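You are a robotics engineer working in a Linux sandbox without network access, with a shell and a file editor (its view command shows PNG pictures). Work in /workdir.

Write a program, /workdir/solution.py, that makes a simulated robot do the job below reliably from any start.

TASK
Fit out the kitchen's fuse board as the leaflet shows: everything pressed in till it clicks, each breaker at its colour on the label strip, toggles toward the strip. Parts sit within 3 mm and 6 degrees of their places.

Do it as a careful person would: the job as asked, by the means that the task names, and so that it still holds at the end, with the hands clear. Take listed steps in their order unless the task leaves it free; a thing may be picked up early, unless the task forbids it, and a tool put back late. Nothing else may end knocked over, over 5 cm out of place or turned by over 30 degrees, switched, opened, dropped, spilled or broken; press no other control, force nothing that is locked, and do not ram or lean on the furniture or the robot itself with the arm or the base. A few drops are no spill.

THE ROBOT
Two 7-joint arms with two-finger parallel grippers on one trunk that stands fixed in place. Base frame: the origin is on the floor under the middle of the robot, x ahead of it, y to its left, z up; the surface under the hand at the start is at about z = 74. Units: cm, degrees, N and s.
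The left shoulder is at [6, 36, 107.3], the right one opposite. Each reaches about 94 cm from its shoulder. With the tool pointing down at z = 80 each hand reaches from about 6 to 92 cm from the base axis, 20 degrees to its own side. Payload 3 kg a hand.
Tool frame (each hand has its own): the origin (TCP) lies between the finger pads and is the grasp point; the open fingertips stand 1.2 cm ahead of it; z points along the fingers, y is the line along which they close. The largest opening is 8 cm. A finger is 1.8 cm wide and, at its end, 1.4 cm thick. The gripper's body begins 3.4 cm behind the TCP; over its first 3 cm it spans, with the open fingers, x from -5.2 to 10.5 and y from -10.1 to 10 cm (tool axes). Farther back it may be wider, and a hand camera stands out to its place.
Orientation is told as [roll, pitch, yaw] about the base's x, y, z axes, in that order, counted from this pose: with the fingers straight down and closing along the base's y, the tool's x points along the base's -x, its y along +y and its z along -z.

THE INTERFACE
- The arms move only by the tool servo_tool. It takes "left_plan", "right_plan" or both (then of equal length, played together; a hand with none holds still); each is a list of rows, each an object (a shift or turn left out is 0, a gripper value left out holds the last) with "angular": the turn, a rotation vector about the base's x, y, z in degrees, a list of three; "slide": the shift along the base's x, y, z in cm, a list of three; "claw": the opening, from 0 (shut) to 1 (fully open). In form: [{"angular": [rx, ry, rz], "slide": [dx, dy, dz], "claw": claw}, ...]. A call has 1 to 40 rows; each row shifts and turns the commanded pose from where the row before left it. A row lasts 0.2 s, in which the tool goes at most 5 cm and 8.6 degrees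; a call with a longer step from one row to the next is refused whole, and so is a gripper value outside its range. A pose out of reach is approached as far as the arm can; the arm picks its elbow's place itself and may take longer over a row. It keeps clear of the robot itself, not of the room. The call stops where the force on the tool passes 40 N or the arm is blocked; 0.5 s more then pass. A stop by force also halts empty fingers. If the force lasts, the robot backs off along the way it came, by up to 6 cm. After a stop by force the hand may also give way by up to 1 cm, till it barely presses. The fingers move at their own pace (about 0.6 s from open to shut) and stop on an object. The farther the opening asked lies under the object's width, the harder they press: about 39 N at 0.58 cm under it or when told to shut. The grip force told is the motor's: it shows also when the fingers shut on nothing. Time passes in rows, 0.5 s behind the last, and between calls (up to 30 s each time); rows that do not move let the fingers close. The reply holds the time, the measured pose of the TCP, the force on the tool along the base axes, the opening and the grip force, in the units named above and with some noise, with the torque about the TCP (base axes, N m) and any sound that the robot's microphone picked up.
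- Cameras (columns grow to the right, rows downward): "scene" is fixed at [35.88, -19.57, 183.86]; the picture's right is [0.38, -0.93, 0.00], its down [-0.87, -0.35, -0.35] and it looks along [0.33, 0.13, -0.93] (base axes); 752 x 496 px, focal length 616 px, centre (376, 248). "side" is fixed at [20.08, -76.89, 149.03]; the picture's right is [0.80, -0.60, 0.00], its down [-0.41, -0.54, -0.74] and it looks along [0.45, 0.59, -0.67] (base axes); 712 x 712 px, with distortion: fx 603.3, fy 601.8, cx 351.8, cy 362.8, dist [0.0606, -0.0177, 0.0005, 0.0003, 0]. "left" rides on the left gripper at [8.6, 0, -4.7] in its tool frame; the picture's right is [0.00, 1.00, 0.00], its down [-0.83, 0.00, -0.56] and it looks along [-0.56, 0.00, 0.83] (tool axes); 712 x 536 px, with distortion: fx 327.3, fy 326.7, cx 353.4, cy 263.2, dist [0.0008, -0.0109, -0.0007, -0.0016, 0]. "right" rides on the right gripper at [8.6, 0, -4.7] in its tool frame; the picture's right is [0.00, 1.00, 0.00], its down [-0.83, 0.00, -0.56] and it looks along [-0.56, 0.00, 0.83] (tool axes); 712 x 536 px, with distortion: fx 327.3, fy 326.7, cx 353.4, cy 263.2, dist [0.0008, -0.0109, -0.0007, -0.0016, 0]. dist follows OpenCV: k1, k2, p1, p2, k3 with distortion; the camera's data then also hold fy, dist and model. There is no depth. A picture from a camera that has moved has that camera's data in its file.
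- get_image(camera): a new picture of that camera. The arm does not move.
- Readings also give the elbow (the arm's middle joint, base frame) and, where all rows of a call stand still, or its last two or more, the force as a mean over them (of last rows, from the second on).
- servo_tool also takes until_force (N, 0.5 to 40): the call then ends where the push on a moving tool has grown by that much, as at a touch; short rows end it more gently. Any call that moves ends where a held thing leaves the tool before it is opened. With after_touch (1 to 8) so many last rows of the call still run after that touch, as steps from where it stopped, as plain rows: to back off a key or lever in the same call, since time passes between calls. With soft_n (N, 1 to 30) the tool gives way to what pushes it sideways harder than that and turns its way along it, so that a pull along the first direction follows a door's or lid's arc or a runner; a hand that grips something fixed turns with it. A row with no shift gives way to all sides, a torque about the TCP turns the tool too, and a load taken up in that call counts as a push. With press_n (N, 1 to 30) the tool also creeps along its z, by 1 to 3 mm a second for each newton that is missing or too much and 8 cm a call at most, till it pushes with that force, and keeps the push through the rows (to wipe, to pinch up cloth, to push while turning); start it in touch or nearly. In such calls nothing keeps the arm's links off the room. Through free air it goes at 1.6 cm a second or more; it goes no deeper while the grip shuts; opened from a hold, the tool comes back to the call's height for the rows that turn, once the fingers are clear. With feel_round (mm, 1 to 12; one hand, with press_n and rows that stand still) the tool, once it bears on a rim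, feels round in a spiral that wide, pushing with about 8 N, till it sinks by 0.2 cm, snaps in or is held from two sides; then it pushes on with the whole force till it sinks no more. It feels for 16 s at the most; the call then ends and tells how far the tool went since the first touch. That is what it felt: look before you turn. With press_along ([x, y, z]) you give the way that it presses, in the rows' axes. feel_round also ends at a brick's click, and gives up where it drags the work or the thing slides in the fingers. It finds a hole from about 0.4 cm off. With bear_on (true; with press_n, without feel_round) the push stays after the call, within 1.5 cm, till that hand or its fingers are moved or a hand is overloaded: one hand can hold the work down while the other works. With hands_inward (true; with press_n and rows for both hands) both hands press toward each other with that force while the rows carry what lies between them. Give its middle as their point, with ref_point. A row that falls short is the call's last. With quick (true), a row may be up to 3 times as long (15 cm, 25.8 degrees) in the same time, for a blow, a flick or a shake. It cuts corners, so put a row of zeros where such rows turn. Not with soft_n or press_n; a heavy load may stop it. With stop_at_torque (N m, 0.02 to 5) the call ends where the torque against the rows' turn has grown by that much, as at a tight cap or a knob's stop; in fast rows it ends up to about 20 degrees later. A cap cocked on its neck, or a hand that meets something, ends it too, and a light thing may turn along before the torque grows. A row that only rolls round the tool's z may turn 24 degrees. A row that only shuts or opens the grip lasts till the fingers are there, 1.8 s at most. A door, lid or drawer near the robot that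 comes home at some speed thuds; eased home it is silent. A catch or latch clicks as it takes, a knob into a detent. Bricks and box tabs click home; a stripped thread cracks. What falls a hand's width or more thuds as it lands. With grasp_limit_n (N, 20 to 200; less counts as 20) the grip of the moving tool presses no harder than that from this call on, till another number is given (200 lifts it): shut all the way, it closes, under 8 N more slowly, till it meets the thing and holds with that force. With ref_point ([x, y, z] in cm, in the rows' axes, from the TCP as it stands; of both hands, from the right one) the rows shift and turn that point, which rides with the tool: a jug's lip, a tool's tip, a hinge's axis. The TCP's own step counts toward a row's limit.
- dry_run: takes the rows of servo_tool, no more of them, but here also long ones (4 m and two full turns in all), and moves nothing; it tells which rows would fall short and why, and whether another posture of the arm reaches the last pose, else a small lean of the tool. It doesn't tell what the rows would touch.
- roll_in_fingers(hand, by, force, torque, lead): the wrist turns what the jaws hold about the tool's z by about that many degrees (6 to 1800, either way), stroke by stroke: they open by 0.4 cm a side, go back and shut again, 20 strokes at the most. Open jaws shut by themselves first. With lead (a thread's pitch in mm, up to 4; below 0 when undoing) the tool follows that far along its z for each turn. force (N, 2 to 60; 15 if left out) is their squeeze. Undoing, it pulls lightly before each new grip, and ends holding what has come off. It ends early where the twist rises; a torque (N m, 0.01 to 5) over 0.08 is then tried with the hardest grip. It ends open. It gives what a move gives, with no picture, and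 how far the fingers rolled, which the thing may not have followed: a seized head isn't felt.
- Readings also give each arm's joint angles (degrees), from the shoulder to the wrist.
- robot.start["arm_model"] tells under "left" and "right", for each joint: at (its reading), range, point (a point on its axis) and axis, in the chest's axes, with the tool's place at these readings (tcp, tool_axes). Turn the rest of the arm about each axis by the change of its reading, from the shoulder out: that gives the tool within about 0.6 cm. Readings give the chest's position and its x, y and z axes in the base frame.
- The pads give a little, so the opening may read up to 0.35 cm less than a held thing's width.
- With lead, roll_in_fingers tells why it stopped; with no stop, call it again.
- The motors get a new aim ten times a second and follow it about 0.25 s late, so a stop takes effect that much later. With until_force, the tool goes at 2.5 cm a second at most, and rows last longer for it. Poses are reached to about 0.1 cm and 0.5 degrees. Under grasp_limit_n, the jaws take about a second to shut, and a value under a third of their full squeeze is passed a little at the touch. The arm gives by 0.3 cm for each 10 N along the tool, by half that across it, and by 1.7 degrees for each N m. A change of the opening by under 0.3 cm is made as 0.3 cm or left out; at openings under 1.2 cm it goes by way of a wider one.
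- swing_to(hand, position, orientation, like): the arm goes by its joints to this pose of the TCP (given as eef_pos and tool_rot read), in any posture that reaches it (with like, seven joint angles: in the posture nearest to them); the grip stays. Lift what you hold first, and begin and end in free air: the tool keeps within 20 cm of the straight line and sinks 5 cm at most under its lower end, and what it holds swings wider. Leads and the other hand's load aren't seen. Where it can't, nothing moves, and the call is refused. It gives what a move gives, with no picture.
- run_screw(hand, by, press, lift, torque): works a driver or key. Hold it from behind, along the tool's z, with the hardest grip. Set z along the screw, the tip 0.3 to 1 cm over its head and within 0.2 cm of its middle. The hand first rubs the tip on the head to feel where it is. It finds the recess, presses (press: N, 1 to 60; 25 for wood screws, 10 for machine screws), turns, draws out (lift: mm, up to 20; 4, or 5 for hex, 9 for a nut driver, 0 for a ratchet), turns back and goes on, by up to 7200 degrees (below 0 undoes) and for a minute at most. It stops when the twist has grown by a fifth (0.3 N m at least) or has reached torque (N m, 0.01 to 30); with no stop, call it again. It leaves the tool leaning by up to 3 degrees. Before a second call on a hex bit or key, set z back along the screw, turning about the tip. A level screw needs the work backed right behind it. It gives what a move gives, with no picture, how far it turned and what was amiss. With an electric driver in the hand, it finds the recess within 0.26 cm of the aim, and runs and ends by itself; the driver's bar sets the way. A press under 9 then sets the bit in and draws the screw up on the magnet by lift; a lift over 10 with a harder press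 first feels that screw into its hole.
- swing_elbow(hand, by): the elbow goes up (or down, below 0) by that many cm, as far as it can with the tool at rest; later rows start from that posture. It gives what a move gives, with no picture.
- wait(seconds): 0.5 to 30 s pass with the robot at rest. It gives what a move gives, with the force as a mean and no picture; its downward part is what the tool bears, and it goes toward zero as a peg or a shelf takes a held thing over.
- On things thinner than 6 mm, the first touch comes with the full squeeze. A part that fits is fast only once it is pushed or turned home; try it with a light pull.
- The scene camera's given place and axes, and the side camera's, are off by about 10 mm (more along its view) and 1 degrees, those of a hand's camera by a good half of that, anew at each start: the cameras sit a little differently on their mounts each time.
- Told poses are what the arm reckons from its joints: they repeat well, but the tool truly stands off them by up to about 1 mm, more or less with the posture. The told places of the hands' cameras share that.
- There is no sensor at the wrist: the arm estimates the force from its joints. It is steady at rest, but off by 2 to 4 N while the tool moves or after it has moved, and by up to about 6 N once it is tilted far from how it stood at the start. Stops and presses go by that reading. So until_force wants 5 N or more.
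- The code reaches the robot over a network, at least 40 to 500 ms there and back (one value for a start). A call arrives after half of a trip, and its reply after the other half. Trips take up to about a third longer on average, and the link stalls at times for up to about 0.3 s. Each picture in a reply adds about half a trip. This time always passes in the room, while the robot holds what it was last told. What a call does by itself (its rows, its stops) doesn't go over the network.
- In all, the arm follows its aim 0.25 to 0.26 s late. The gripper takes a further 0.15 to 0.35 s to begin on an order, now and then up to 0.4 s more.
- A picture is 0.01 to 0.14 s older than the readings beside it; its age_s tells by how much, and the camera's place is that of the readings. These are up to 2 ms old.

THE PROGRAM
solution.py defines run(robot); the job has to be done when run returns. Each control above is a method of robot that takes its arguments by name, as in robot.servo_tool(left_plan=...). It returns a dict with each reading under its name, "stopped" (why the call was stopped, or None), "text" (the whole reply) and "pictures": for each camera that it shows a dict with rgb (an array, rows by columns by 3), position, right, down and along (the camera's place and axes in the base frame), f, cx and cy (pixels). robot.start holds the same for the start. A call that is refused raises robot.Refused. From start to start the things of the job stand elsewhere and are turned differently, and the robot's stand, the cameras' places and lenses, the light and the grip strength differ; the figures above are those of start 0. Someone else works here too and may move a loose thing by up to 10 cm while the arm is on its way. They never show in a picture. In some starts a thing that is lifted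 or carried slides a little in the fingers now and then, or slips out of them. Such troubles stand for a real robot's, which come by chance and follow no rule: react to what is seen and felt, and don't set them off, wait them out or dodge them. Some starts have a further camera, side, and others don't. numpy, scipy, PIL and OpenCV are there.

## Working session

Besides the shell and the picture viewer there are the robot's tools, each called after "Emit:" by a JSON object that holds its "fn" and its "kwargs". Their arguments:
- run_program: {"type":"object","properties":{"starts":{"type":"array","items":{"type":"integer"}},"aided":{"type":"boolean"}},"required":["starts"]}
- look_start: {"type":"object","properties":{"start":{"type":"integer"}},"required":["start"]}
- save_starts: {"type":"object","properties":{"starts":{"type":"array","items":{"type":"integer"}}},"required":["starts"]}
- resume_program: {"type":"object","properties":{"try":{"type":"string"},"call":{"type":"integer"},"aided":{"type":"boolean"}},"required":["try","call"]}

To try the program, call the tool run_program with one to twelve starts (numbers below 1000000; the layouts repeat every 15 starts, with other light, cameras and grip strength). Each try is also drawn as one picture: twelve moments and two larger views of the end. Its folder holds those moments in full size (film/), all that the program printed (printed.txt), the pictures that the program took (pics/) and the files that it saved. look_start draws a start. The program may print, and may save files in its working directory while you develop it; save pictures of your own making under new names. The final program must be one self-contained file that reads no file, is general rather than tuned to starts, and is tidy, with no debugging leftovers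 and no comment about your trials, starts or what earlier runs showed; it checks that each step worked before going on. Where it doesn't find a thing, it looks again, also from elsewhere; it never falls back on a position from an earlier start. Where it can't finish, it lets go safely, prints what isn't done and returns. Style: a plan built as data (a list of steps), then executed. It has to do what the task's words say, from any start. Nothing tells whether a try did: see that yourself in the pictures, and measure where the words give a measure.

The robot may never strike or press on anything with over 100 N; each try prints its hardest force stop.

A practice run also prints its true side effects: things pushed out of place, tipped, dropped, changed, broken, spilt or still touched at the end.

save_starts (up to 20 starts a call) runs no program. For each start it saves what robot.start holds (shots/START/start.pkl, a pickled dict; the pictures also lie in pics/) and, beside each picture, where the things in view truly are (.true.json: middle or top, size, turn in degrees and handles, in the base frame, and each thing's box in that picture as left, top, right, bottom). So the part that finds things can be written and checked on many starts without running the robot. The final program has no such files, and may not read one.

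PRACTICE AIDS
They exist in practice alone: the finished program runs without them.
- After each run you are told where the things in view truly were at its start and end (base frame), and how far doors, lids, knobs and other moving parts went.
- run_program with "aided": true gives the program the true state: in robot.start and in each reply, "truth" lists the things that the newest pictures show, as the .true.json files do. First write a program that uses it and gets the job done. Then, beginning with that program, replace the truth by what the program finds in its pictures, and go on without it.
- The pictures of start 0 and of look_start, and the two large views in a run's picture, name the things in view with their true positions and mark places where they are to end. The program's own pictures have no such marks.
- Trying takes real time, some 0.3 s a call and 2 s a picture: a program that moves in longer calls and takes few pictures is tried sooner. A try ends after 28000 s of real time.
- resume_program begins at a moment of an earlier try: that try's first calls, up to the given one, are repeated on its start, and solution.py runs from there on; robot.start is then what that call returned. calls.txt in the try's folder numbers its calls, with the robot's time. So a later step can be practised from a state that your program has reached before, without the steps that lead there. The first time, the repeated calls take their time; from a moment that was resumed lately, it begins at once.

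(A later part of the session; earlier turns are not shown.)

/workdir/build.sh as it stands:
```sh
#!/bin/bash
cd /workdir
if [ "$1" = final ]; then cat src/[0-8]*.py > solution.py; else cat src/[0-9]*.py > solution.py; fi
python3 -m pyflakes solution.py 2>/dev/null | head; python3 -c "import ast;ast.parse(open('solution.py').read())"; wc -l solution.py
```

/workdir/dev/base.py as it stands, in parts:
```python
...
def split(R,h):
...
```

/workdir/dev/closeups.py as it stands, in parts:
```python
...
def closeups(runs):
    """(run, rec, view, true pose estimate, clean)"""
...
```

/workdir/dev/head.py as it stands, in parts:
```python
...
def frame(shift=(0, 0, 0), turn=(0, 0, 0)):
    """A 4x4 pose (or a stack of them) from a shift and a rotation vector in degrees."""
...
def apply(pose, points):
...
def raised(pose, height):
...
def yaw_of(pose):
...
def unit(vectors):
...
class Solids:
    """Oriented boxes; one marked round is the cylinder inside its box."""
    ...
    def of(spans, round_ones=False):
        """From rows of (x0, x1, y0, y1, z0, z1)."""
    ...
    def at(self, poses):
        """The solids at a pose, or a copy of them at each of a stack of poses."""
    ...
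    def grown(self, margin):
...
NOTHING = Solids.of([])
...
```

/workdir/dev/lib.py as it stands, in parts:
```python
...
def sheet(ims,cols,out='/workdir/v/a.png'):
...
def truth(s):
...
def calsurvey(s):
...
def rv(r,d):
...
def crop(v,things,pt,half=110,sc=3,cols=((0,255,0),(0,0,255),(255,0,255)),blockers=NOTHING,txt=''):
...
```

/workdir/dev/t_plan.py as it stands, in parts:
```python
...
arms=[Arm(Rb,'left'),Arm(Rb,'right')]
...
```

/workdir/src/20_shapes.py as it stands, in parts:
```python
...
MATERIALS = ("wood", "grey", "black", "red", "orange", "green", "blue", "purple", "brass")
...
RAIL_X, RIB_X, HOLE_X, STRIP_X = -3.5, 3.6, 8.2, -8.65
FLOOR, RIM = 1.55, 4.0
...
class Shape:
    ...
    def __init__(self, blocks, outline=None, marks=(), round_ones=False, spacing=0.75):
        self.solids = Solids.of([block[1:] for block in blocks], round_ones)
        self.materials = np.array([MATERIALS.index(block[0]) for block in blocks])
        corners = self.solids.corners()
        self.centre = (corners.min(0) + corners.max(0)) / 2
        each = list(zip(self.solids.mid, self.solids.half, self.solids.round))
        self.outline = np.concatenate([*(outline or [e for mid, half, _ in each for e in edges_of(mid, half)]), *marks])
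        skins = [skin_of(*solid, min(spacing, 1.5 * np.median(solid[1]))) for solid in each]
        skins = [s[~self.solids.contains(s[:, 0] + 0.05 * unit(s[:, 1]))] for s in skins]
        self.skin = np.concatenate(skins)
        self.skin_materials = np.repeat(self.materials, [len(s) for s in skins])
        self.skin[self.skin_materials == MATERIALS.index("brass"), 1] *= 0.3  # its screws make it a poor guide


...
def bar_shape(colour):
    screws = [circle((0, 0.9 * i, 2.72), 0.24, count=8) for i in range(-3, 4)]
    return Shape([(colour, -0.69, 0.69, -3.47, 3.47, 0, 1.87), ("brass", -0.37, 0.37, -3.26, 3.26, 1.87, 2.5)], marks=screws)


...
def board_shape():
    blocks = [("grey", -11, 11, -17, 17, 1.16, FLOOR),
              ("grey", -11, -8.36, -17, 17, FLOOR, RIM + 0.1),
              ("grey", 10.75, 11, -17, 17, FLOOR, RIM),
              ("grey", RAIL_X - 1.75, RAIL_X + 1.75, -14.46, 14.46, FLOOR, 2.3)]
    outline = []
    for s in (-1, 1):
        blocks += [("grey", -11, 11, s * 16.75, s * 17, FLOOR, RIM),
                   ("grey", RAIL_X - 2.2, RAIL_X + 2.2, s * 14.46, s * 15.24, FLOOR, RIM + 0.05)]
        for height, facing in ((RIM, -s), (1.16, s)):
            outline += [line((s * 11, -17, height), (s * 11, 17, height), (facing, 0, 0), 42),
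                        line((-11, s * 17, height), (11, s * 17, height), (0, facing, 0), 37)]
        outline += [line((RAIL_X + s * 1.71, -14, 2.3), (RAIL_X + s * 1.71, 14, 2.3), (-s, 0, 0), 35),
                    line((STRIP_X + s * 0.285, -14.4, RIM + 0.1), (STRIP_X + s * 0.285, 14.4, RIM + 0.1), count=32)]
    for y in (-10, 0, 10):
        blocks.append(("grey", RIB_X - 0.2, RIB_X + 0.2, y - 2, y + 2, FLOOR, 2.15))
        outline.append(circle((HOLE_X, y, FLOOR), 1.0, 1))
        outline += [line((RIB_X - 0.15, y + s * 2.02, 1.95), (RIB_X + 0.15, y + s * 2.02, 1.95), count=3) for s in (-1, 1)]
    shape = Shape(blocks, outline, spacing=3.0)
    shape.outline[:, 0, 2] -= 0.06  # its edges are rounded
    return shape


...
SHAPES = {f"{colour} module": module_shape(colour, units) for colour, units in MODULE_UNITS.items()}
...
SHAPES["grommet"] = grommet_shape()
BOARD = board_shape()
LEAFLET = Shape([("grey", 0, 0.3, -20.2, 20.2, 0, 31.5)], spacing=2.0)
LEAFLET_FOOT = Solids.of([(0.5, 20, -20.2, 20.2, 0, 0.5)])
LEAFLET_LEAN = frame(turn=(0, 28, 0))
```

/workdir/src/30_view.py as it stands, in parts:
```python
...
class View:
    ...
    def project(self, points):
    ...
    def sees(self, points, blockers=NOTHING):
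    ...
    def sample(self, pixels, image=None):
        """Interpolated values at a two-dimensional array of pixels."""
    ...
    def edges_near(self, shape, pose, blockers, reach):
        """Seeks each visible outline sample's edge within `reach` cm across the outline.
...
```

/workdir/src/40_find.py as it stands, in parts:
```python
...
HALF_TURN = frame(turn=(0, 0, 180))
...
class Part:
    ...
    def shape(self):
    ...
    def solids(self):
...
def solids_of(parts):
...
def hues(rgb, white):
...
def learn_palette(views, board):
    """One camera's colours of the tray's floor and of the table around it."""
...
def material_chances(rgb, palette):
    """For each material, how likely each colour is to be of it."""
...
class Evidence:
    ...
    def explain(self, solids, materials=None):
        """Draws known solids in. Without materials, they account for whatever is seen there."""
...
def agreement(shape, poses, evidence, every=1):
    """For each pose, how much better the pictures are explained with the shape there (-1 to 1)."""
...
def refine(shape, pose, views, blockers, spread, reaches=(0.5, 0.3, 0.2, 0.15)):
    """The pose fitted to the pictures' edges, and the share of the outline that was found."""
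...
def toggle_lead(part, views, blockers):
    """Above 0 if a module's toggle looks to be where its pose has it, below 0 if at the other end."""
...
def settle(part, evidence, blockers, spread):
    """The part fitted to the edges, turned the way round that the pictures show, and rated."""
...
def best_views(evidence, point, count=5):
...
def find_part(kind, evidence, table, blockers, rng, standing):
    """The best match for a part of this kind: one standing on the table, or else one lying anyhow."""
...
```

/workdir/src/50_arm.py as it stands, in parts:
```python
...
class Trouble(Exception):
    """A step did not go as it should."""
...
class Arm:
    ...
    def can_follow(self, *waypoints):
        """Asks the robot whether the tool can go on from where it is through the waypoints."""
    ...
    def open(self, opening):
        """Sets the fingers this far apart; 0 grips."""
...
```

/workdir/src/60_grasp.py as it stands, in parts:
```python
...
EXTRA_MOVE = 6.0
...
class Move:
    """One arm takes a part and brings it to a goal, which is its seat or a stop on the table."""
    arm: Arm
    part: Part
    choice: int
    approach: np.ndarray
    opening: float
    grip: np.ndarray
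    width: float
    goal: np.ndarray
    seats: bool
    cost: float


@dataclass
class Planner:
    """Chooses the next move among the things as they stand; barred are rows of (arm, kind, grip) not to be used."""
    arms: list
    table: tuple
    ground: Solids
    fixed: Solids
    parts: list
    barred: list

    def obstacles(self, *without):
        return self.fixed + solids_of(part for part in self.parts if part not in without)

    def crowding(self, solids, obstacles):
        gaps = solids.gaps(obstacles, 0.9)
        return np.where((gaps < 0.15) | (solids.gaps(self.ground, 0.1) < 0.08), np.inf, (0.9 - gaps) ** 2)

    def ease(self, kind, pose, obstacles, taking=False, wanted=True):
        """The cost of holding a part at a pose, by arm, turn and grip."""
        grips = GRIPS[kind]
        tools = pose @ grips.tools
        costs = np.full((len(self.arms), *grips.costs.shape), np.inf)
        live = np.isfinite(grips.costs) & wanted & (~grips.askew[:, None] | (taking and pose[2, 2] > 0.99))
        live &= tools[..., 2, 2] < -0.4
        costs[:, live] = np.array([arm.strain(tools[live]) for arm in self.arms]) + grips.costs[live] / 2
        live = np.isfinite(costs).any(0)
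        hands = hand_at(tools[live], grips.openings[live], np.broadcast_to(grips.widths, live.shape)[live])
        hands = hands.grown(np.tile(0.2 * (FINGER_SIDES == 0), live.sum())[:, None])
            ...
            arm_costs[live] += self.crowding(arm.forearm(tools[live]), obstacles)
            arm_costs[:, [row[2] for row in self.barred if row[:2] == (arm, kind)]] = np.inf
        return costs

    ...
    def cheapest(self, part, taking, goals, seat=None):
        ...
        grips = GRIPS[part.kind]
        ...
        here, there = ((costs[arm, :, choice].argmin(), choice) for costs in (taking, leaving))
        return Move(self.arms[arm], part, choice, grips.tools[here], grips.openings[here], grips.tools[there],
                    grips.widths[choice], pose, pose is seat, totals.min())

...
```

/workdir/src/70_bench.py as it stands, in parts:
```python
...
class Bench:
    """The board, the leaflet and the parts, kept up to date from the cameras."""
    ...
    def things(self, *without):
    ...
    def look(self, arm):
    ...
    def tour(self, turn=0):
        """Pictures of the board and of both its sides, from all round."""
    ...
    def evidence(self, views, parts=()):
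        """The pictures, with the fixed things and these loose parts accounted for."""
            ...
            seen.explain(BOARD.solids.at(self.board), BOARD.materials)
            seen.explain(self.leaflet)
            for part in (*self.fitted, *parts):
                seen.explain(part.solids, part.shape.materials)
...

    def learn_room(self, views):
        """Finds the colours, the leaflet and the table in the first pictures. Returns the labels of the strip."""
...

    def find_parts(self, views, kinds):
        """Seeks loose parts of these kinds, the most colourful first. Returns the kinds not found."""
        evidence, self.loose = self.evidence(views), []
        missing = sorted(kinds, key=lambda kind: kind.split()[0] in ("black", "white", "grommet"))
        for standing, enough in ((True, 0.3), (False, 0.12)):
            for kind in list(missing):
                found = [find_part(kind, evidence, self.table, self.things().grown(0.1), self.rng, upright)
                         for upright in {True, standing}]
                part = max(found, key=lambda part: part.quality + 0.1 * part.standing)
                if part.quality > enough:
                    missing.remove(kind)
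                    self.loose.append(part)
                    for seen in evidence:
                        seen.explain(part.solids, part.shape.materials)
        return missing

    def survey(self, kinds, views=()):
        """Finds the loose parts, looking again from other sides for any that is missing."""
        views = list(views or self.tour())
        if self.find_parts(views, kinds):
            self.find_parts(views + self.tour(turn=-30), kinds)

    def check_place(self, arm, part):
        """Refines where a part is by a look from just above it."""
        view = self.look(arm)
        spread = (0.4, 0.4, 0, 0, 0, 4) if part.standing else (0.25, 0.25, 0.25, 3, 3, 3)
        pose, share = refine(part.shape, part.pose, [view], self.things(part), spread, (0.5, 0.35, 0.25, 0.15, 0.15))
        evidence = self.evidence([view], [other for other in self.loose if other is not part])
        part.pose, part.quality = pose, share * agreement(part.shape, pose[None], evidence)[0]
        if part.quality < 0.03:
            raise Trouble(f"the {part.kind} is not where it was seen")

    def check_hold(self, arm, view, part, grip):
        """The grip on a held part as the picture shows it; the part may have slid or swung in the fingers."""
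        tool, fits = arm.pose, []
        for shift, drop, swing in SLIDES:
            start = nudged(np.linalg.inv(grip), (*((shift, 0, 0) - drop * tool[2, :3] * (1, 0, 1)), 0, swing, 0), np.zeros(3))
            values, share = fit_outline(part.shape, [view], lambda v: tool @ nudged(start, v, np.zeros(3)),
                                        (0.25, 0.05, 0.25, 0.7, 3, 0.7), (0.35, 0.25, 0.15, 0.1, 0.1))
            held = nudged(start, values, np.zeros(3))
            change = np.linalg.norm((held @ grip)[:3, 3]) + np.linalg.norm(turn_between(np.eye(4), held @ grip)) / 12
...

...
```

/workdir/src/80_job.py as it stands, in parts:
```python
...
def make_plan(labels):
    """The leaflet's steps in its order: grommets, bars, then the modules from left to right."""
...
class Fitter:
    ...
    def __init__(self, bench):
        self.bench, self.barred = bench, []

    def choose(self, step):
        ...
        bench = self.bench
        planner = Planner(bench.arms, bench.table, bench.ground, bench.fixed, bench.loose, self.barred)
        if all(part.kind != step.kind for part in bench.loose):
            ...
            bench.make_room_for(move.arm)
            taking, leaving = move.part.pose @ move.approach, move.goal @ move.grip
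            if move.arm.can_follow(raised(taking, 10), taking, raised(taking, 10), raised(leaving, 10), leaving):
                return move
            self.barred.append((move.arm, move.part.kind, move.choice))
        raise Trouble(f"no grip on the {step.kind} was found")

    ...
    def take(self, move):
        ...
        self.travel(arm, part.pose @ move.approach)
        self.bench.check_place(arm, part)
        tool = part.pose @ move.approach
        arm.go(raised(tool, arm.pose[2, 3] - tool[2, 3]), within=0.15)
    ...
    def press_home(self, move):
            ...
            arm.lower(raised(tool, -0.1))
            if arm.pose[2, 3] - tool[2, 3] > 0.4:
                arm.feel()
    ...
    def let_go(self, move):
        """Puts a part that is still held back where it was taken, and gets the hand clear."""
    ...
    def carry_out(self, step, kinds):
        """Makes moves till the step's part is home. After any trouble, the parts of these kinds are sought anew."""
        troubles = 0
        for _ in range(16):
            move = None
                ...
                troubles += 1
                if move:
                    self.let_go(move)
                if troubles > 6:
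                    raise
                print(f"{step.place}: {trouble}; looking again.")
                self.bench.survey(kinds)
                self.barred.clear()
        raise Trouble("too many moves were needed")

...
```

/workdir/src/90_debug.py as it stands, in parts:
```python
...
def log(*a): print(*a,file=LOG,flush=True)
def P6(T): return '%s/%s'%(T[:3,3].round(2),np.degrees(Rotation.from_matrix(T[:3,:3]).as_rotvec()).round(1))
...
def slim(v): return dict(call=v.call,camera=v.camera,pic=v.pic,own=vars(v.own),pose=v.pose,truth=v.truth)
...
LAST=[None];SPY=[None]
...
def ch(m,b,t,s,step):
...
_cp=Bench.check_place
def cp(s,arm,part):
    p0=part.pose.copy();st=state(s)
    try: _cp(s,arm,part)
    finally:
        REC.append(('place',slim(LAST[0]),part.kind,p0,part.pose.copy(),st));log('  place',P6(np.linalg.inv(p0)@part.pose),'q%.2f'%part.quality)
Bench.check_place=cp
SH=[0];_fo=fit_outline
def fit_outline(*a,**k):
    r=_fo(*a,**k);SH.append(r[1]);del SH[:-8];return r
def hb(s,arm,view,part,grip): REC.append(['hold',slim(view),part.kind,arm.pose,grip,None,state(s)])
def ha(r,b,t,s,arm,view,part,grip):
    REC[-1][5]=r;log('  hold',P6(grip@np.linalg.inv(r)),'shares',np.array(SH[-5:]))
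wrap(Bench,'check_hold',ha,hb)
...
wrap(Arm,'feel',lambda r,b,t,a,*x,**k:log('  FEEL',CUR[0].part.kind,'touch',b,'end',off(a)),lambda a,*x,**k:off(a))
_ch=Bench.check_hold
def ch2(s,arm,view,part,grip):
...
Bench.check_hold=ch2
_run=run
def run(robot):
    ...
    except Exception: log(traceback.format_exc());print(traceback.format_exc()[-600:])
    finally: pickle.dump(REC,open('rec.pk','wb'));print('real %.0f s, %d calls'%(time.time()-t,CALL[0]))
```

View /workdir/v/a.png

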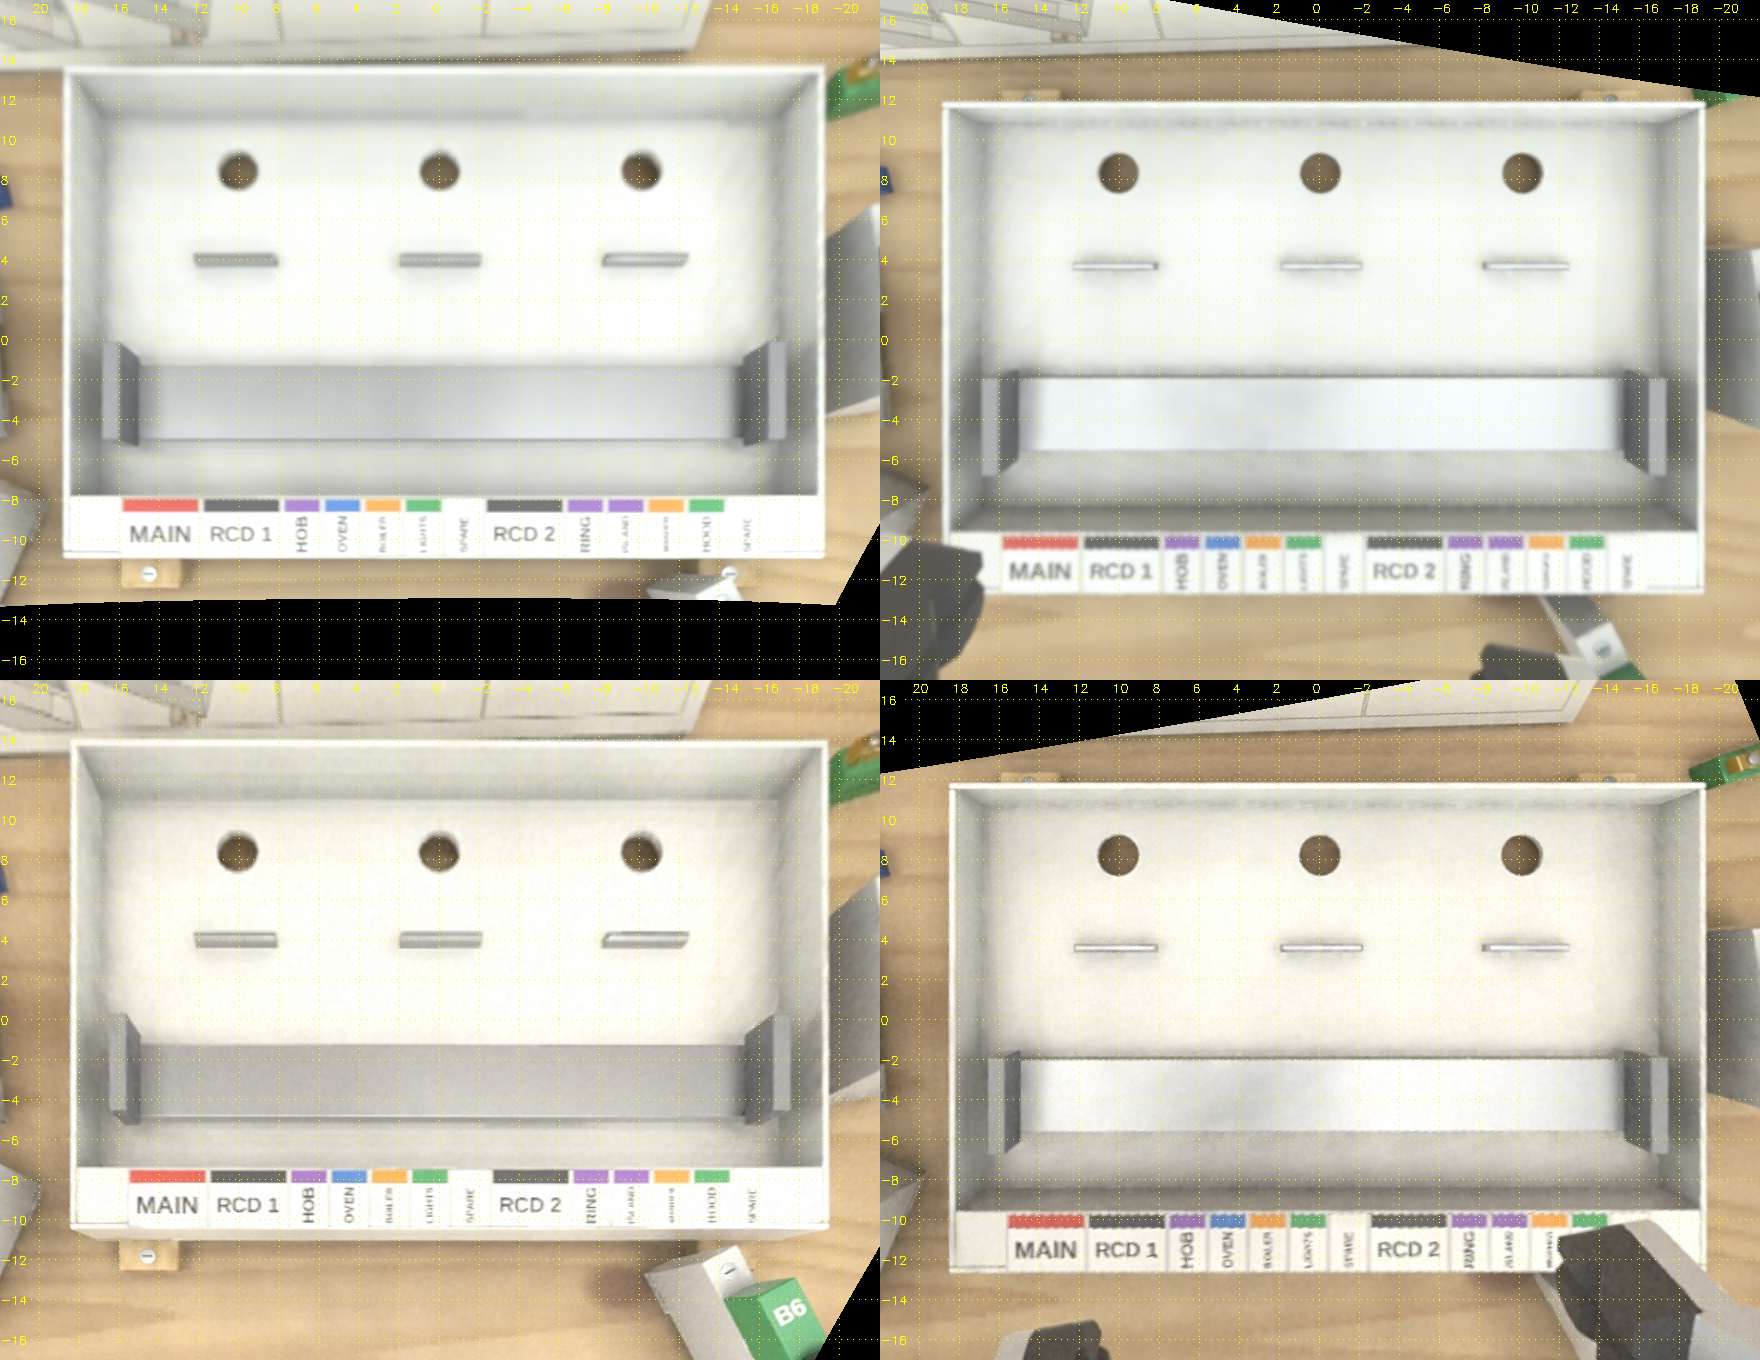

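```bash
cd /workdir; cat > dev/ed.py <<'E'
def sub(f,a,b):
    f='/workdir/'+f;s=open(f).read();assert s.count(a)==1,(f,a,s.count(a));open(f,'w').write(s.replace(a,b))
def between(f,a,b,new):
    f='/workdir/'+f;s=open(f).read();assert s.count(a)==1,(f,a);i=s.index(a);j=s.index(b,i) if b else len(s);open(f,'w').write(s[:i]+new+s[j:])
E
cd dev; python3 - <<'E'
from ed import *
f='src/20_shapes.py'
sub(f,'''                   ("grey", RAIL_X - 2.2, RAIL_X + 2.2, s * 14.46, s * 15.24, FLOOR, RIM + 0.05)]''','''                   ("grey", RAIL_X - 2.2, RAIL_X + 2.2, s * 14.46, s * 15.24, FLOOR, RIM + 0.05),
                   ("wood", -12.5, 12.5, s * 13, s * 16, 0, 1.16)]''')
sub(f,'''BOARD = board_shape()
''','''BOARD = board_shape()
# What looks unlike the rest of the tray: its label strip, its end stops and its holes.
BOARD_MARKINGS = (Solids.of([(-11, -8.36, -15, 15, RIM, RIM + 0.1)]
                            + [(RAIL_X - 2.2, RAIL_X + 2.2, s * 14.46, s * 15.24, FLOOR, RIM) for s in (-1, 1)])
                  + Solids.of([(HOLE_X - 1, HOLE_X + 1, y - 1, y + 1, 1.16, FLOOR) for y in (-10, 0, 10)], True)).grown(0.15)
''')
f='src/70_bench.py'
sub(f,'''            seen.explain(self.leaflet)
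''','''            seen.explain(BOARD_MARKINGS.at(self.board) + self.leaflet)
''')
between(f,'    def find_parts','    def check_hold','''    def find_parts(self, views, kinds):
        """Confirms the known loose parts and seeks the rest, the most colourful first. Returns the kinds not found."""
        evidence, known, self.loose = self.evidence(views), self.loose, []
        missing = sorted(kinds, key=lambda kind: kind.split()[0] in ("black", "white", "grommet"))

        def accept(part, enough):
            if part.quality > enough and part.kind in missing:
                missing.remove(part.kind)
                self.loose.append(part)
                for seen in evidence:
                    seen.explain(part.solids, part.shape.materials)

        for part in known:
            if part.standing:
                blockers = (self.fixed + solids_of(other for other in known if other is not part)).grown(0.1)
                accept(settle(part, best_views(evidence, part.centre), blockers, (0.3, 0.3, 0, 0, 0, 5)), 0.35)
        for standing, enough in ((True, 0.35), (False, 0.12)):
            for kind in list(missing):
                found = [find_part(kind, evidence, self.table, self.things().grown(0.1), self.rng, upright)
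                         for upright in {True, standing}]
                accept(max(found, key=lambda part: part.quality + 0.1 * part.standing), enough)
        return missing

    def survey(self, kinds, views=()):
        """Finds the loose parts, looking again from other sides for any that is missing."""
        views = list(views or self.tour())
        if self.find_parts(views, kinds):
            self.find_parts(views + self.tour(turn=-30), kinds)

    def check_place(self, arm, part):
        """Refines where a part is by a look from just above it; returns whether it was seen there."""
        view, blockers = self.look(arm), self.things(part)
        spread = (0.4, 0.4, 0, 0, 0, 4) if part.standing else (0.25, 0.25, 0.25, 3, 3, 3)
        for shift in sorted(itertools.product((0, -0.7, 0.7), (0, -0.7, 0.7), [0]), key=np.linalg.norm):
            pose, share = refine(part.shape, frame(shift) @ part.pose, [view], blockers, spread, (0.5, 0.35, 0.25, 0.15, 0.15))
            if share > 0.7:
                part.pose = pose
                return True
        return False

''')
f='src/60_grasp.py'
sub(f,'''    choice: int
''','')
sub(f,'''    cost: float

''','''    cost: float

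    @property
    def ends(self):
        """The tool's poses as it takes the part and as it leaves it."""
        return self.part.pose @ self.approach, self.goal @ self.grip

''')
sub(f,'''; barred are rows of (arm, kind, grip) not to be used."""''',''', shunning pairs of (arm, tool pose) that failed."""''')
sub(f,'    barred: list','    shunned: list')
sub(f,'''            arm_costs[:, [row[2] for row in self.barred if row[:2] == (arm, kind)]] = np.inf
''','''        for arm, failed in self.shunned:
            unlike = np.linalg.norm((tools - failed)[..., :3, :] * (1, 1, 1, 0.1), axis=(-2, -1))
            costs[self.arms.index(arm)] += EXTRA_MOVE * np.maximum(1.5 - 2 * unlike, 0)
''')
sub(f,'part, choice, grips.tools[here]','part, grips.tools[here]')
f='src/80_job.py'
sub(f,'self.bench, self.barred = bench, []','self.bench, self.shunned, self.doubted = bench, [], []')
sub(f,'bench.loose, self.barred)','bench.loose, self.shunned)')
sub(f,'''            taking, leaving = move.part.pose @ move.approach, move.goal @ move.grip
            if move.arm.can_follow(raised(taking, 10), taking, raised(taking, 10), raised(leaving, 10), leaving):
                return move
            self.barred.append((move.arm, move.part.kind, move.choice))
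''','''            taking, leaving = move.ends
            way = raised(taking, 10), taking, raised(taking, 10), raised(leaving, 10), leaving
            if move.arm.can_follow(*way):
                return move
            self.shunned.append((move.arm, leaving if move.arm.can_follow(*way[:3]) else taking))
''')
sub(f,'''        self.bench.check_place(arm, part)
''','''        if not self.bench.check_place(arm, part) and all(np.linalg.norm(part.centre - p) > 0.5 for p in self.doubted):
            self.doubted.append(part.centre)
            raise Trouble(f"the {part.kind} is not where it was seen")
''')
sub(f,'tool[2, 3] > 0.4:','tool[2, 3] > 0.3:')
sub(f,'''                if move:
                    self.let_go(move)
''','''                if move:
                    self.shunned.append((move.arm, move.ends[0]))
                    self.let_go(move)
''')
sub(f,'''                self.barred.clear()
''','')
sub(f,'''        troubles = 0
''','''        troubles, self.shunned, self.doubted = 0, [], []
''')
f='src/90_debug.py'
between(f,'_ch=Bench.check_hold','_run=run','')
sub(f,'''    try: _cp(s,arm,part)
    finally:
        REC.append(('place',slim(LAST[0]),part.kind,p0,part.pose.copy(),st));log('  place',P6(np.linalg.inv(p0)@part.pose),'q%.2f'%part.quality)
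''','''    r=_cp(s,arm,part)
    REC.append(('place',slim(LAST[0]),part.kind,p0,part.pose.copy(),st));log('  place',P6(np.linalg.inv(p0)@part.pose),'share %.2f'%SH[-1],r);return r
''')
sub(f,"def hb(s,arm,view,part,grip): ","def hb(s,arm,view,part,grip): SH.clear();")
sub(f,"del SH[:-8]","del SH[:-60]")
sub(f,"'shares',np.array(SH[-5:]))","'share %.2f of %d'%(max(SH),len(SH)))")
sub(f,'''    finally: pickle.dump''','''    finally: pickle.dump''')
E
cd ..; ./build.sh; cat dev/t_plan.py | head -40
```

```text
1482 solution.py
t0=__import__('time').time()
exec(open('/workdir/dev/lib.py').read())
print('import',time.time()-t0,{k:g.tools.shape[:2] for k,g in GRIPS.items()})
F=pickle.load(open('/workdir/dev/found.pk','rb'));C=pickle.load(open('/workdir/dev/cal.pk','rb'))
class Rb: start=pickle.load(open('/workdir/shots/0/start.pkl','rb'))
arms=[Arm(Rb,'left'),Arm(Rb,'right')]
ORDER='red black purple blue orange green white black purple purple orange green white'.split()
def steps():
    o=[('grommet',frame((HOLE_X,y,.8))) for y in (10,0,-10)]+[(c+' bar',frame((RIB_X,y,FLOOR))) for c,y in (('green',10),('blue',0),('blue',-10))]
    y=14.4
    for c in ORDER:
        w=MODULE_UNITS[c]*PITCH;o.append((c+' module',frame((RAIL_X,y-w/2,1.75))));y-=w
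    return o
for s in map(int,sys.argv[1:]):
    P,leaf,table=F[s];B=C[s][0];leaf=Solids(**leaf);t=time.time()
    parts=[Part(k,p@HALF_TURN if abs(yaw_of(p))>90 else p) for k,p in P];fitted=[];out=[]
    for k,seat in steps():
        seat=B@seat
        for it in range(6):
            bs=BOARD.solids.at(B)
            pl=Planner(arms,table,TABLE+bs[:1],bs[1:]+leaf.grown(.5)+solids_of(fitted),parts,[])
            m=min((pl.next_move(p,seat) for p in parts if p.kind==k),key=lambda m:m.cost)
            T0,T1=m.part.pose@m.approach,m.goal@m.grip
            tl=lambda T:'%d/%d/%.1f'%(round(np.linalg.norm(m.arm.bearing(T)[0])),m.arm.bearing(T)[1],m.arm.stretch(T))
            if m.cost>14 or m.part.kind!=k: out.append('  %s: %s %s(%.0f,%.0f) w%.1f/%.1f %s -> %s %s c%.1f'%(k,m.arm.side[0],m.part.kind,*m.part.pose[:2,3],m.width,m.opening,tl(T0),'seat' if m.seats else m.goal[:2,3].round(),tl(T1),m.cost))
            if not np.isfinite(m.cost): parts.remove(m.part);break
            m.part.pose=m.goal
            if m.seats: parts.remove(m.part);fitted.append(m.part);break
    print(s,'t %.1f'%(time.time()-t));print('\n'.join(out))
```

```bash
cd /workdir/dev; cat > t_find.py <<'E'
from closeups import *
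for s in map(int,sys.argv[1:]):
    S,R,L,B=calsurvey(s);T=truth(s);b=Bench.__new__(Bench);b.board=B;b.rng=np.random.default_rng(0);b.loose=[];b.fitted=[];b.leaflet=NOTHING
    class A: pass
    b.arms=[A(),A()];b.arms[0].side='right';b.arms[1].side='left';t=time.time()
    plan=make_plan(b.learn_room(R+L));t1=time.time();miss=b.find_parts(R+L,[p.kind for p in plan]);t2=time.time()
    q1=[p.quality for p in b.loose];m2=b.find_parts(R+L,[p.kind for p in plan]);t3=time.time()
    err=[];
    for k,P in T:
        p=min((p for p in b.loose if p.kind==k),key=lambda p:np.linalg.norm(p.pose[:3,3]-P[:3,3]));a=(yaw_of(p.pose)-yaw_of(P)+180)%360-180
        err.append((np.linalg.norm(p.pose[:3,3]-P[:3,3]),0 if k=='grommet' else abs(a)))
    print(s,len(plan),miss,m2,'err',np.max(err,0),'q',np.sort(q1)[:3].round(2),min(b.loose,key=lambda p:p.quality).kind,[p.kind for p in b.loose if not p.standing],'t %.1f %.1f %.1f'%(t1-t,t2-t1,t3-t2))
E
export OMP_NUM_THREADS=1; (python3 t_find.py 30 31 32 33 34 35 36 > /tmp/a &) ; python3 t_find.py 37 38 39 40 41 42 43 > /tmp/b; sleep 8; cat /tmp/a /tmp/b
```

```text
30 19 [] [] err [0.142 0.688] q [0.29 0.48 0.49] blue bar [] t 2.0 8.9 5.3
31 19 [] [] err [0.102 0.542] q [0.4  0.43 0.46] purple module [] t 1.8 8.1 4.0
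32 19 [] [] err [0.182 1.07 ] q [0.33 0.47 0.49] blue bar [] t 2.0 9.2 5.5
33 19 [] [] err [0.332 0.821] q [0.36 0.37 0.38] blue bar [] t 1.9 9.1 5.4
34 19 [] [] err [0.183 0.712] q [0.39 0.41 0.45] blue bar [] t 1.8 7.9 4.0
35 19 [] [] err [0.126 0.619] q [0.37 0.43 0.44] blue bar [] t 1.9 9.0 4.1
36 19 [] [] err [0.137 0.617] q [0.23 0.4  0.41] blue bar [] t 1.8 8.6 5.3
37 19 [] [] err [  0.137 179.92 ] q [0.34 0.38 0.41] blue bar [] t 1.9 8.5 5.3
38 19 [] [] err [0.411 0.864] q [0.2  0.33 0.46] blue bar [] t 1.9 10.5 7.4
39 19 [] [] err [0.207 0.721] q [0.49 0.5  0.51] blue bar [] t 2.0 8.1 4.3
40 19 [] [] err [0.097 0.524] q [0.36 0.42 0.54] blue bar [] t 2.0 9.0 4.0
41 19 [] [] err [0.182 0.771] q [0.33 0.4  0.43] blue bar [] t 1.8 9.5 5.4
42 19 [] [] err [0.131 0.572] q [0.5  0.5  0.53] green bar [] t 1.9 8.0 4.0
43 19 [] [] err [0.119 0.903] q [0.41 0.41 0.47] purple module [] t 1.8 7.9 3.8
```

```bash
cd /workdir/dev; cat > t_a.py <<'E'
from closeups import *
acc={}
for s in range(30,44):
    S,R,L,B=calsurvey(s);T=truth(s);pal={c:learn_palette(V,B) for c,V in (('right',R),('left',L))}
    for i,(k,P) in enumerate(T):
        if 'bar' not in k: continue
        sh=SHAPES[k];bl=sum((SHAPES[a].solids.at(b) for j,(a,b) in enumerate(T) if j!=i),BOARD.solids.at(B)).grown(.15)
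        V=[v for v in R+L if np.linalg.norm(v.eye-P[:3,3])<42]
        P,q=refine(sh,P,V,bl,(.2,.2,0,0,0,2))
        for v in V:
            pts=apply(P,sh.skin[:,0]);n=unit(sh.skin[:,1])@P[:3,:3].T;f=(n*unit(v.eye-pts)).sum(1);ok=(f>.3)&v.sees(pts,bl+sh.solids.at(P).grown(-.05))
            if not ok.any(): continue
            rgb=v.sample(v.project(pts[ok])[None])[0];h=hues(rgb,pal[v.camera][0]);ch=material_chances(rgb,pal[v.camera])
            for hh,c,m,nn in zip(h,ch.T,sh.skin_materials[ok],n[ok]): acc.setdefault((MATERIALS[m],nn[2]>.5),[]).append(np.r_[hh,c,s])
for k,a in sorted(acc.items()):
    a=np.array(a);print(k,len(a),'p15',np.percentile(a[:,:3],15,0).round(2),'med',np.median(a[:,:3],0).round(2),'p85',np.percentile(a[:,:3],85,0).round(2),{m:round(float(x),2) for m,x in zip(MATERIALS,a[:,3:12].mean(0)) if x>.04})
print(len(SHAPES['blue bar'].skin))
E
python3 t_a.py
```

```text
('blue', np.False_) 767 p15 [-0.25 -0.6  -1.18] med [-0.16 -0.49 -0.94] p85 [-0.02 -0.27 -0.75] {'black': 0.1, 'blue': 0.86}
('brass', np.False_) 821 p15 [-0.    0.1  -1.08] med [ 0.11  0.45 -0.93] p85 [ 0.21  1.   -0.79] {'wood': 0.23, 'grey': 0.14, 'black': 0.13, 'brass': 0.46}
('brass', np.True_) 1228 p15 [ 0.05  0.09 -0.68] med [ 0.12  0.29 -0.48] p85 [ 0.19  0.55 -0.22] {'wood': 0.41, 'grey': 0.38, 'brass': 0.18}
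('green', np.False_) 456 p15 [-0.53  0.28 -1.27] med [-0.4   0.35 -1.09] p85 [-0.23  0.42 -0.92] {'green': 0.87, 'brass': 0.1}
100
```

```bash
cd /workdir/dev; python3 - <<'E'
from ed import *
f='src/20_shapes.py'
sub(f,'min(spacing, 1.5 * np.median(solid[1]))','np.minimum(spacing, 1.5 * np.median(solid[1]))')
sub(f,'''1.87, 2.5)], marks=screws)''','''1.87, 2.5)],
                 marks=screws, spacing=(0.35, 0.8, 0.6))''')
sub(f,'''        self.skin[self.skin_materials == MATERIALS.index("brass"), 1] *= 0.3  # its screws make it a poor guide
''','''        self.skin[self.skin_materials == MATERIALS.index("brass"), 1] *= (0.3, 0.3, 0)  # its top looks much like wood
''')
sub('dev/t_find.py',"    print(s,","        if err[-1][0]>.25 or err[-1][1]>3: print('   ',k,P[:2,3],yaw_of(P),p.pose[:3,3],yaw_of(p.pose))\n    print(s,")
E
export OMP_NUM_THREADS=1; (python3 t_find.py 30 31 32 33 34 35 36 > /tmp/a &) ; python3 t_find.py 37 38 39 40 41 42 43 > /tmp/b; sleep 8; cat /tmp/a /tmp/b
```

```text
30 19 [] [] err [0.142 0.688] q [0.29 0.48 0.49] blue bar [] t 1.8 8.7 5.3
31 19 [] [] err [0.102 0.542] q [0.4  0.4  0.46] blue bar [] t 1.8 7.7 3.8
32 19 [] [] err [0.182 1.07 ] q [0.33 0.45 0.47] blue bar [] t 1.8 8.7 5.2
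    grommet [78.5 26.9] 18.0 [78.709 27.159 74.   ] -1.9816628876193998
33 19 [] [] err [0.332 0.778] q [0.32 0.34 0.37] blue bar [] t 1.8 9.8 7.3
34 19 [] [] err [0.183 0.712] q [0.35 0.41 0.41] blue bar [] t 2.0 8.3 4.0
35 19 [] [] err [0.126 0.598] q [0.38 0.42 0.43] blue bar [] t 1.9 9.2 4.0
36 19 [] [] err [0.17  0.573] q [0.31 0.34 0.4 ] blue bar [] t 1.9 11.3 7.5
    black module [59.8  6.2] -12.0 [59.884  6.308 74.   ] 168.08011079446484
37 19 [] [] err [  0.137 179.92 ] q [0.33 0.38 0.38] blue bar [] t 1.9 8.4 5.3
38 19 [] [] err [0.16  0.608] q [0.29 0.31 0.44] blue bar [] t 1.8 10.1 7.0
39 19 [] [] err [0.207 0.721] q [0.42 0.45 0.49] blue bar [] t 1.8 7.6 4.0
40 19 [] [] err [0.097 0.505] q [0.38 0.41 0.51] blue bar [] t 1.7 8.8 4.0
41 19 [] [] err [0.182 0.771] q [0.31 0.39 0.4 ] blue bar [] t 1.9 10.1 5.2
42 19 [] [] err [0.131 0.572] q [0.42 0.42 0.52] green bar [] t 1.7 7.8 3.8
43 19 [] [] err [0.119 0.86 ] q [0.41 0.41 0.42] blue bar [] t 1.9 8.2 3.9
```

```bash
cd /workdir/dev; cat > t_a.py <<'E'
from closeups import *
ims=[]
for s,kind,near in ((37,'black module',(59.8,6.2)),(38,'blue bar',None),(30,'blue bar',None)):
    S,R,L,B=calsurvey(s);T=truth(s);b=Bench.__new__(Bench);b.board=B;b.rng=np.random.default_rng(0);b.loose=[];b.fitted=[];b.leaflet=NOTHING
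    class A: pass
    b.arms=[A(),A()];b.arms[0].side='right';b.arms[1].side='left'
    plan=make_plan(b.learn_room(R+L));b.find_parts(R+L,[p.kind for p in plan])
    p=min((p for p in b.loose if p.kind==kind),key=lambda p:np.linalg.norm(p.pose[:2,3]-near) if near else p.quality)
    for ev in (b.evidence(R+L),b.evidence(R+L,[o for o in b.loose if o is not p])):
        E=best_views(ev,p.centre);print(s,p.quality,[round(float(agreement(p.shape,p.pose[None],[e])[0]),2) for e in E],refine(p.shape,p.pose,[e.view for e in E],b.things(p),(.1,.1,0,0,0,1),(.15,))[1],[round(toggle_lead(p,[e.view],b.things(p)),2) for e in E])
    ims+=[crop(e.view,[(p.shape,p.pose)],p.centre,half=60,sc=3,blockers=b.things(p)) for e in E]
sheet(ims,5)
E
python3 t_a.py
```

```text
37 0.45113203 [0.49, 0.63, 0.45, 0.91, 0.73] 0.7275720164609053 [np.float64(0.14), np.float64(-0.21), np.float64(0.07), 0.0, 0.0]
37 0.45113203 [0.49, 0.56, 0.45, 0.88, 0.63] 0.7275720164609053 [np.float64(0.14), np.float64(-0.21), np.float64(0.07), 0.0, 0.0]
38 0.288285 [0.37, 0.43, 0.2, 0.13, 0.0] 0.735705209656925 [-0.0, -0.0, -0.0, -0.0, -0.0]
38 0.288285 [0.37, 0.43, 0.2, 0.25, 0.42] 0.7367119901112484 [-0.0, -0.0, -0.0, -0.0, -0.0]
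30 0.29438046 [0.45, 0.53, 0.24, -0.11, 0.0] 0.7762711864406779 [-0.0, -0.0, -0.0, -0.0, -0.0]
30 0.29438046 [0.45, 0.53, 0.29, 0.05, -0.04] 0.7166900420757363 [-0.0, -0.0, -0.0, -0.0, -0.0]
```

View /workdir/v/a.png

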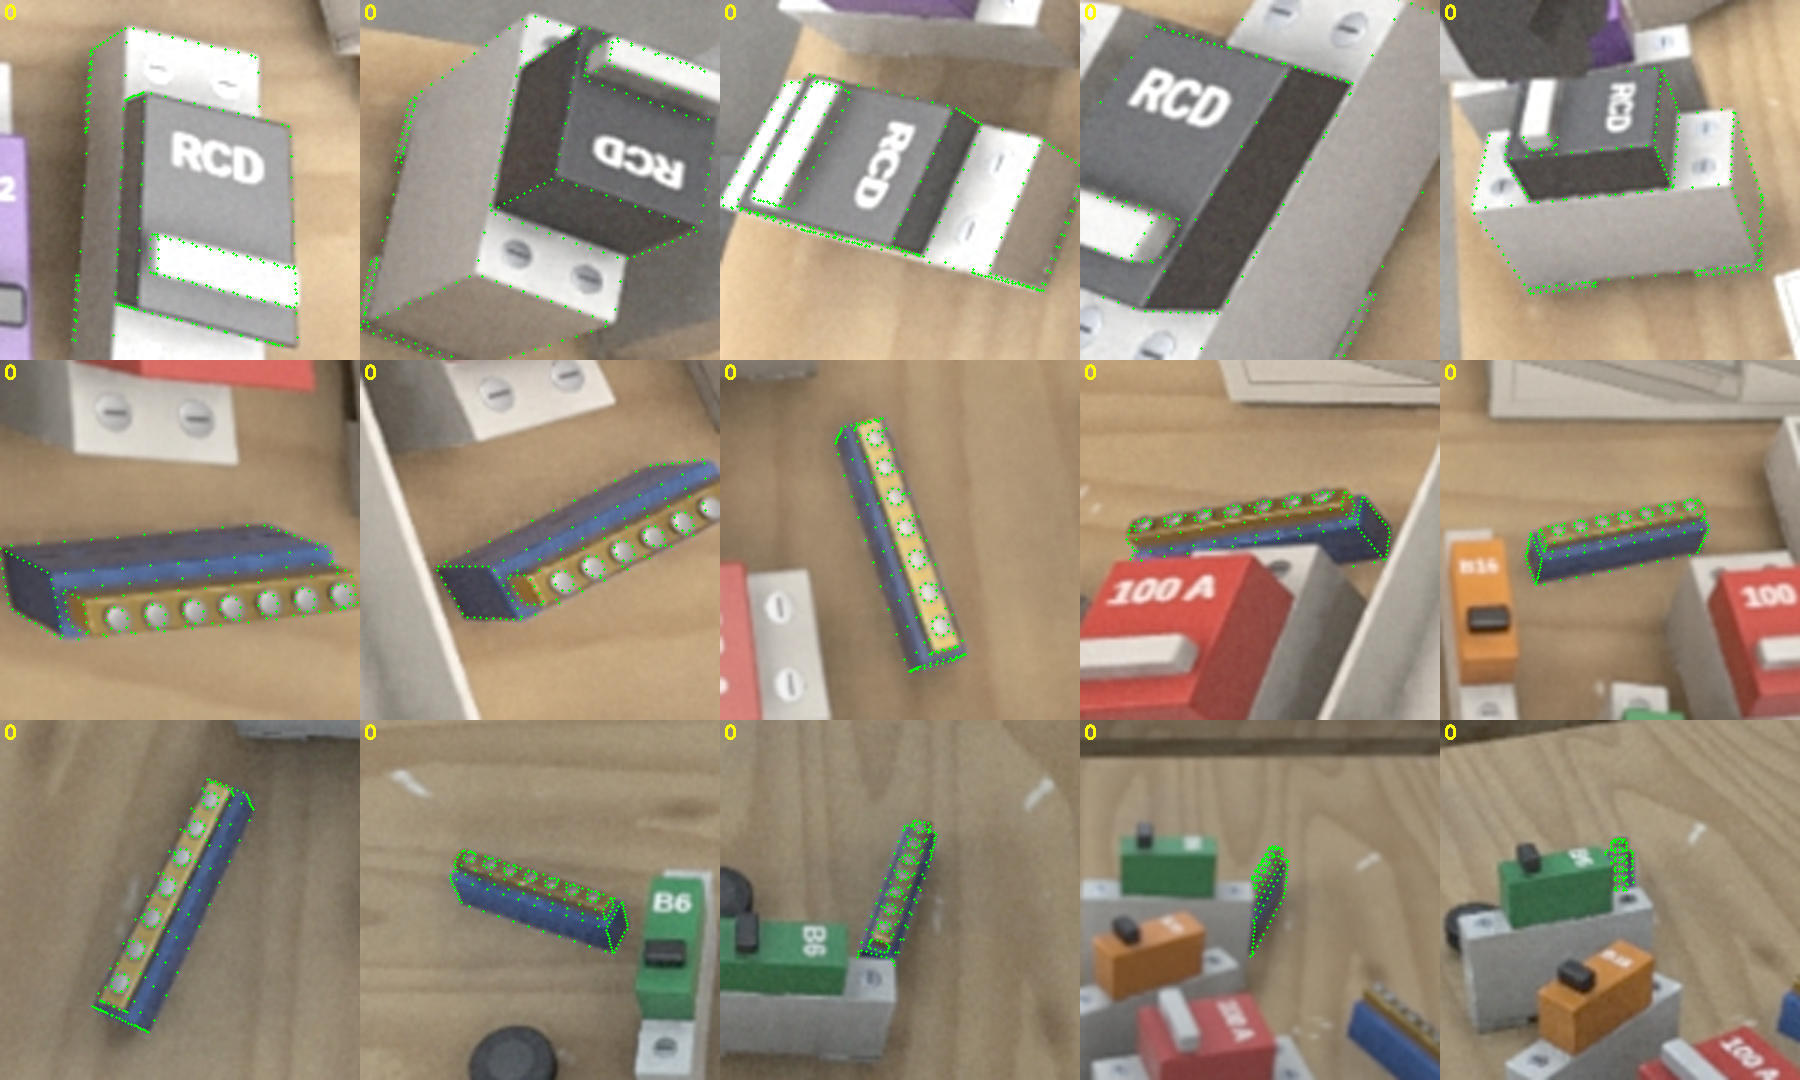

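```bash
cd /workdir/dev; cat > t_tog.py <<'E'
from closeups import *
def edge_lead(sh,P,V,bl):
    out=[]
    for Q in (P,P@HALF_TURN):
        s=[]
        for v in V:
            pts,px,n,st=v.edges_near(sh,Q,bl,.1)
            k=apply(np.linalg.inv(Q),pts)[:,2]>6.65
            s+=list(np.minimum(st[k]/.03,1))
        out.append(np.sum(s)/(len(s)+5))
    return out[0]-out[1]
def top_lead(sh,P,V,bl):
    t=sh.solids[-1];ys=np.linspace(-.7,.7,7)*t.half[0,1];out=[]
    for Q in (P,P@HALF_TURN):
        s=[]
        for v in V:
            top=apply(Q,[(x,y,7.27) for x in (-1.25,-.97) for y in ys]);cap=apply(Q,[(x,y,6.62) for x in (-.3,0,.3) for y in ys])
            own=bl+sh.solids.at(Q).grown(-.05);a=v.sees(top,own);c=v.sees(cap,own+sh.solids.at(Q@HALF_TURN)[-1:])
            if a.all() and c.sum()>3:
                A=np.log(v.sample(v.project(top)[None])[0]+.03);C=np.median(np.log(v.sample(v.project(cap[c])[None])[0]+.03),0)
                s.append(np.linalg.norm(np.median(A,0)-C)-3*np.linalg.norm(A.std(0)))
        out.append(np.mean(s) if s else 0)
    return out[0]-out[1]
res={}
def test(tag,k,P,V,bl):
    sh=SHAPES[k];res.setdefault((tag,k),[]).append((toggle_lead(Part(k,P),V,bl),edge_lead(sh,P,V,bl),top_lead(sh,P,V,bl)))
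for s in range(30,44):
    S,R,L,B=calsurvey(s);T=truth(s)
    for i,(k,P) in enumerate(T):
        if 'module' not in k or 'white' in k: continue
        sh=SHAPES[k];bl=sum((SHAPES[a].solids.at(b) for j,(a,b) in enumerate(T) if j!=i),BOARD.solids.at(B)).grown(.1)
        V=sorted((v for v in R+L if v.sees(apply(P,[(0,0,7)]))[0]),key=lambda v:np.linalg.norm(v.eye-P[:3,3]))[:5]
        P,q=refine(sh,P,V,bl,(.2,.2,0,0,0,2));test('survey',k,P,V,bl)
for name,r,x,T,clean in closeups(['015_start31','015_start34']):
    if clean and 'module' in x[2] and 'white' not in x[2]:
        v=rv(r,x[1]);P,q=refine(SHAPES[x[2]],T,[v],NOTHING,(.1,.1,.1,1,1,1));test(x[0],x[2][-6:],P,[v],NOTHING)
for k,a in sorted(res.items()): a=np.array(a);print(k,len(a),'min',a.min(0).round(2),'med',np.median(a,0).round(2))
E
python3 t_tog.py
```

```text
Traceback (most recent call last):
  File "/workdir/dev/t_tog.py", line 33, in <module>
    P,q=refine(sh,P,V,bl,(.2,.2,0,0,0,2));test('survey',k,P,V,bl)
                                          ~~~~^^^^^^^^^^^^^^^^^^^
  File "/workdir/dev/t_tog.py", line 26, in test
    sh=SHAPES[k];res.setdefault((tag,k),[]).append((toggle_lead(Part(k,P),V,bl),edge_lead(sh,P,V,bl),top_lead(sh,P,V,bl)))
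                                                                                                     ~~~~~~~~^^^^^^^^^^^
  File "/workdir/dev/t_tog.py", line 13, in top_lead
    t=sh.solids[-1];ys=np.linspace(-.7,.7,7)*t.half[0,1];out=[]
                                             ~~~~~~^^^^^
IndexError: too many indices for array: array is 1-dimensional, but 2 were indexed
```

```bash
cd /workdir/dev; sed -i 's/t.half\[0,1\]/t.half[1]/' t_tog.py; python3 t_tog.py
```

```text
Traceback (most recent call last):
  File "/workdir/dev/t_tog.py", line 36, in <module>
    v=rv(r,x[1]);P,q=refine(SHAPES[x[2]],T,[v],NOTHING,(.1,.1,.1,1,1,1));test(x[0],x[2][-6:],P,[v],NOTHING)
                                                                         ~~~~^^^^^^^^^^^^^^^^^^^^^^^^^^^^^^
  File "/workdir/dev/t_tog.py", line 26, in test
    sh=SHAPES[k];res.setdefault((tag,k),[]).append((toggle_lead(Part(k,P),V,bl),edge_lead(sh,P,V,bl),top_lead(sh,P,V,bl)))
       ~~~~~~^^^
KeyError: 'module'
```

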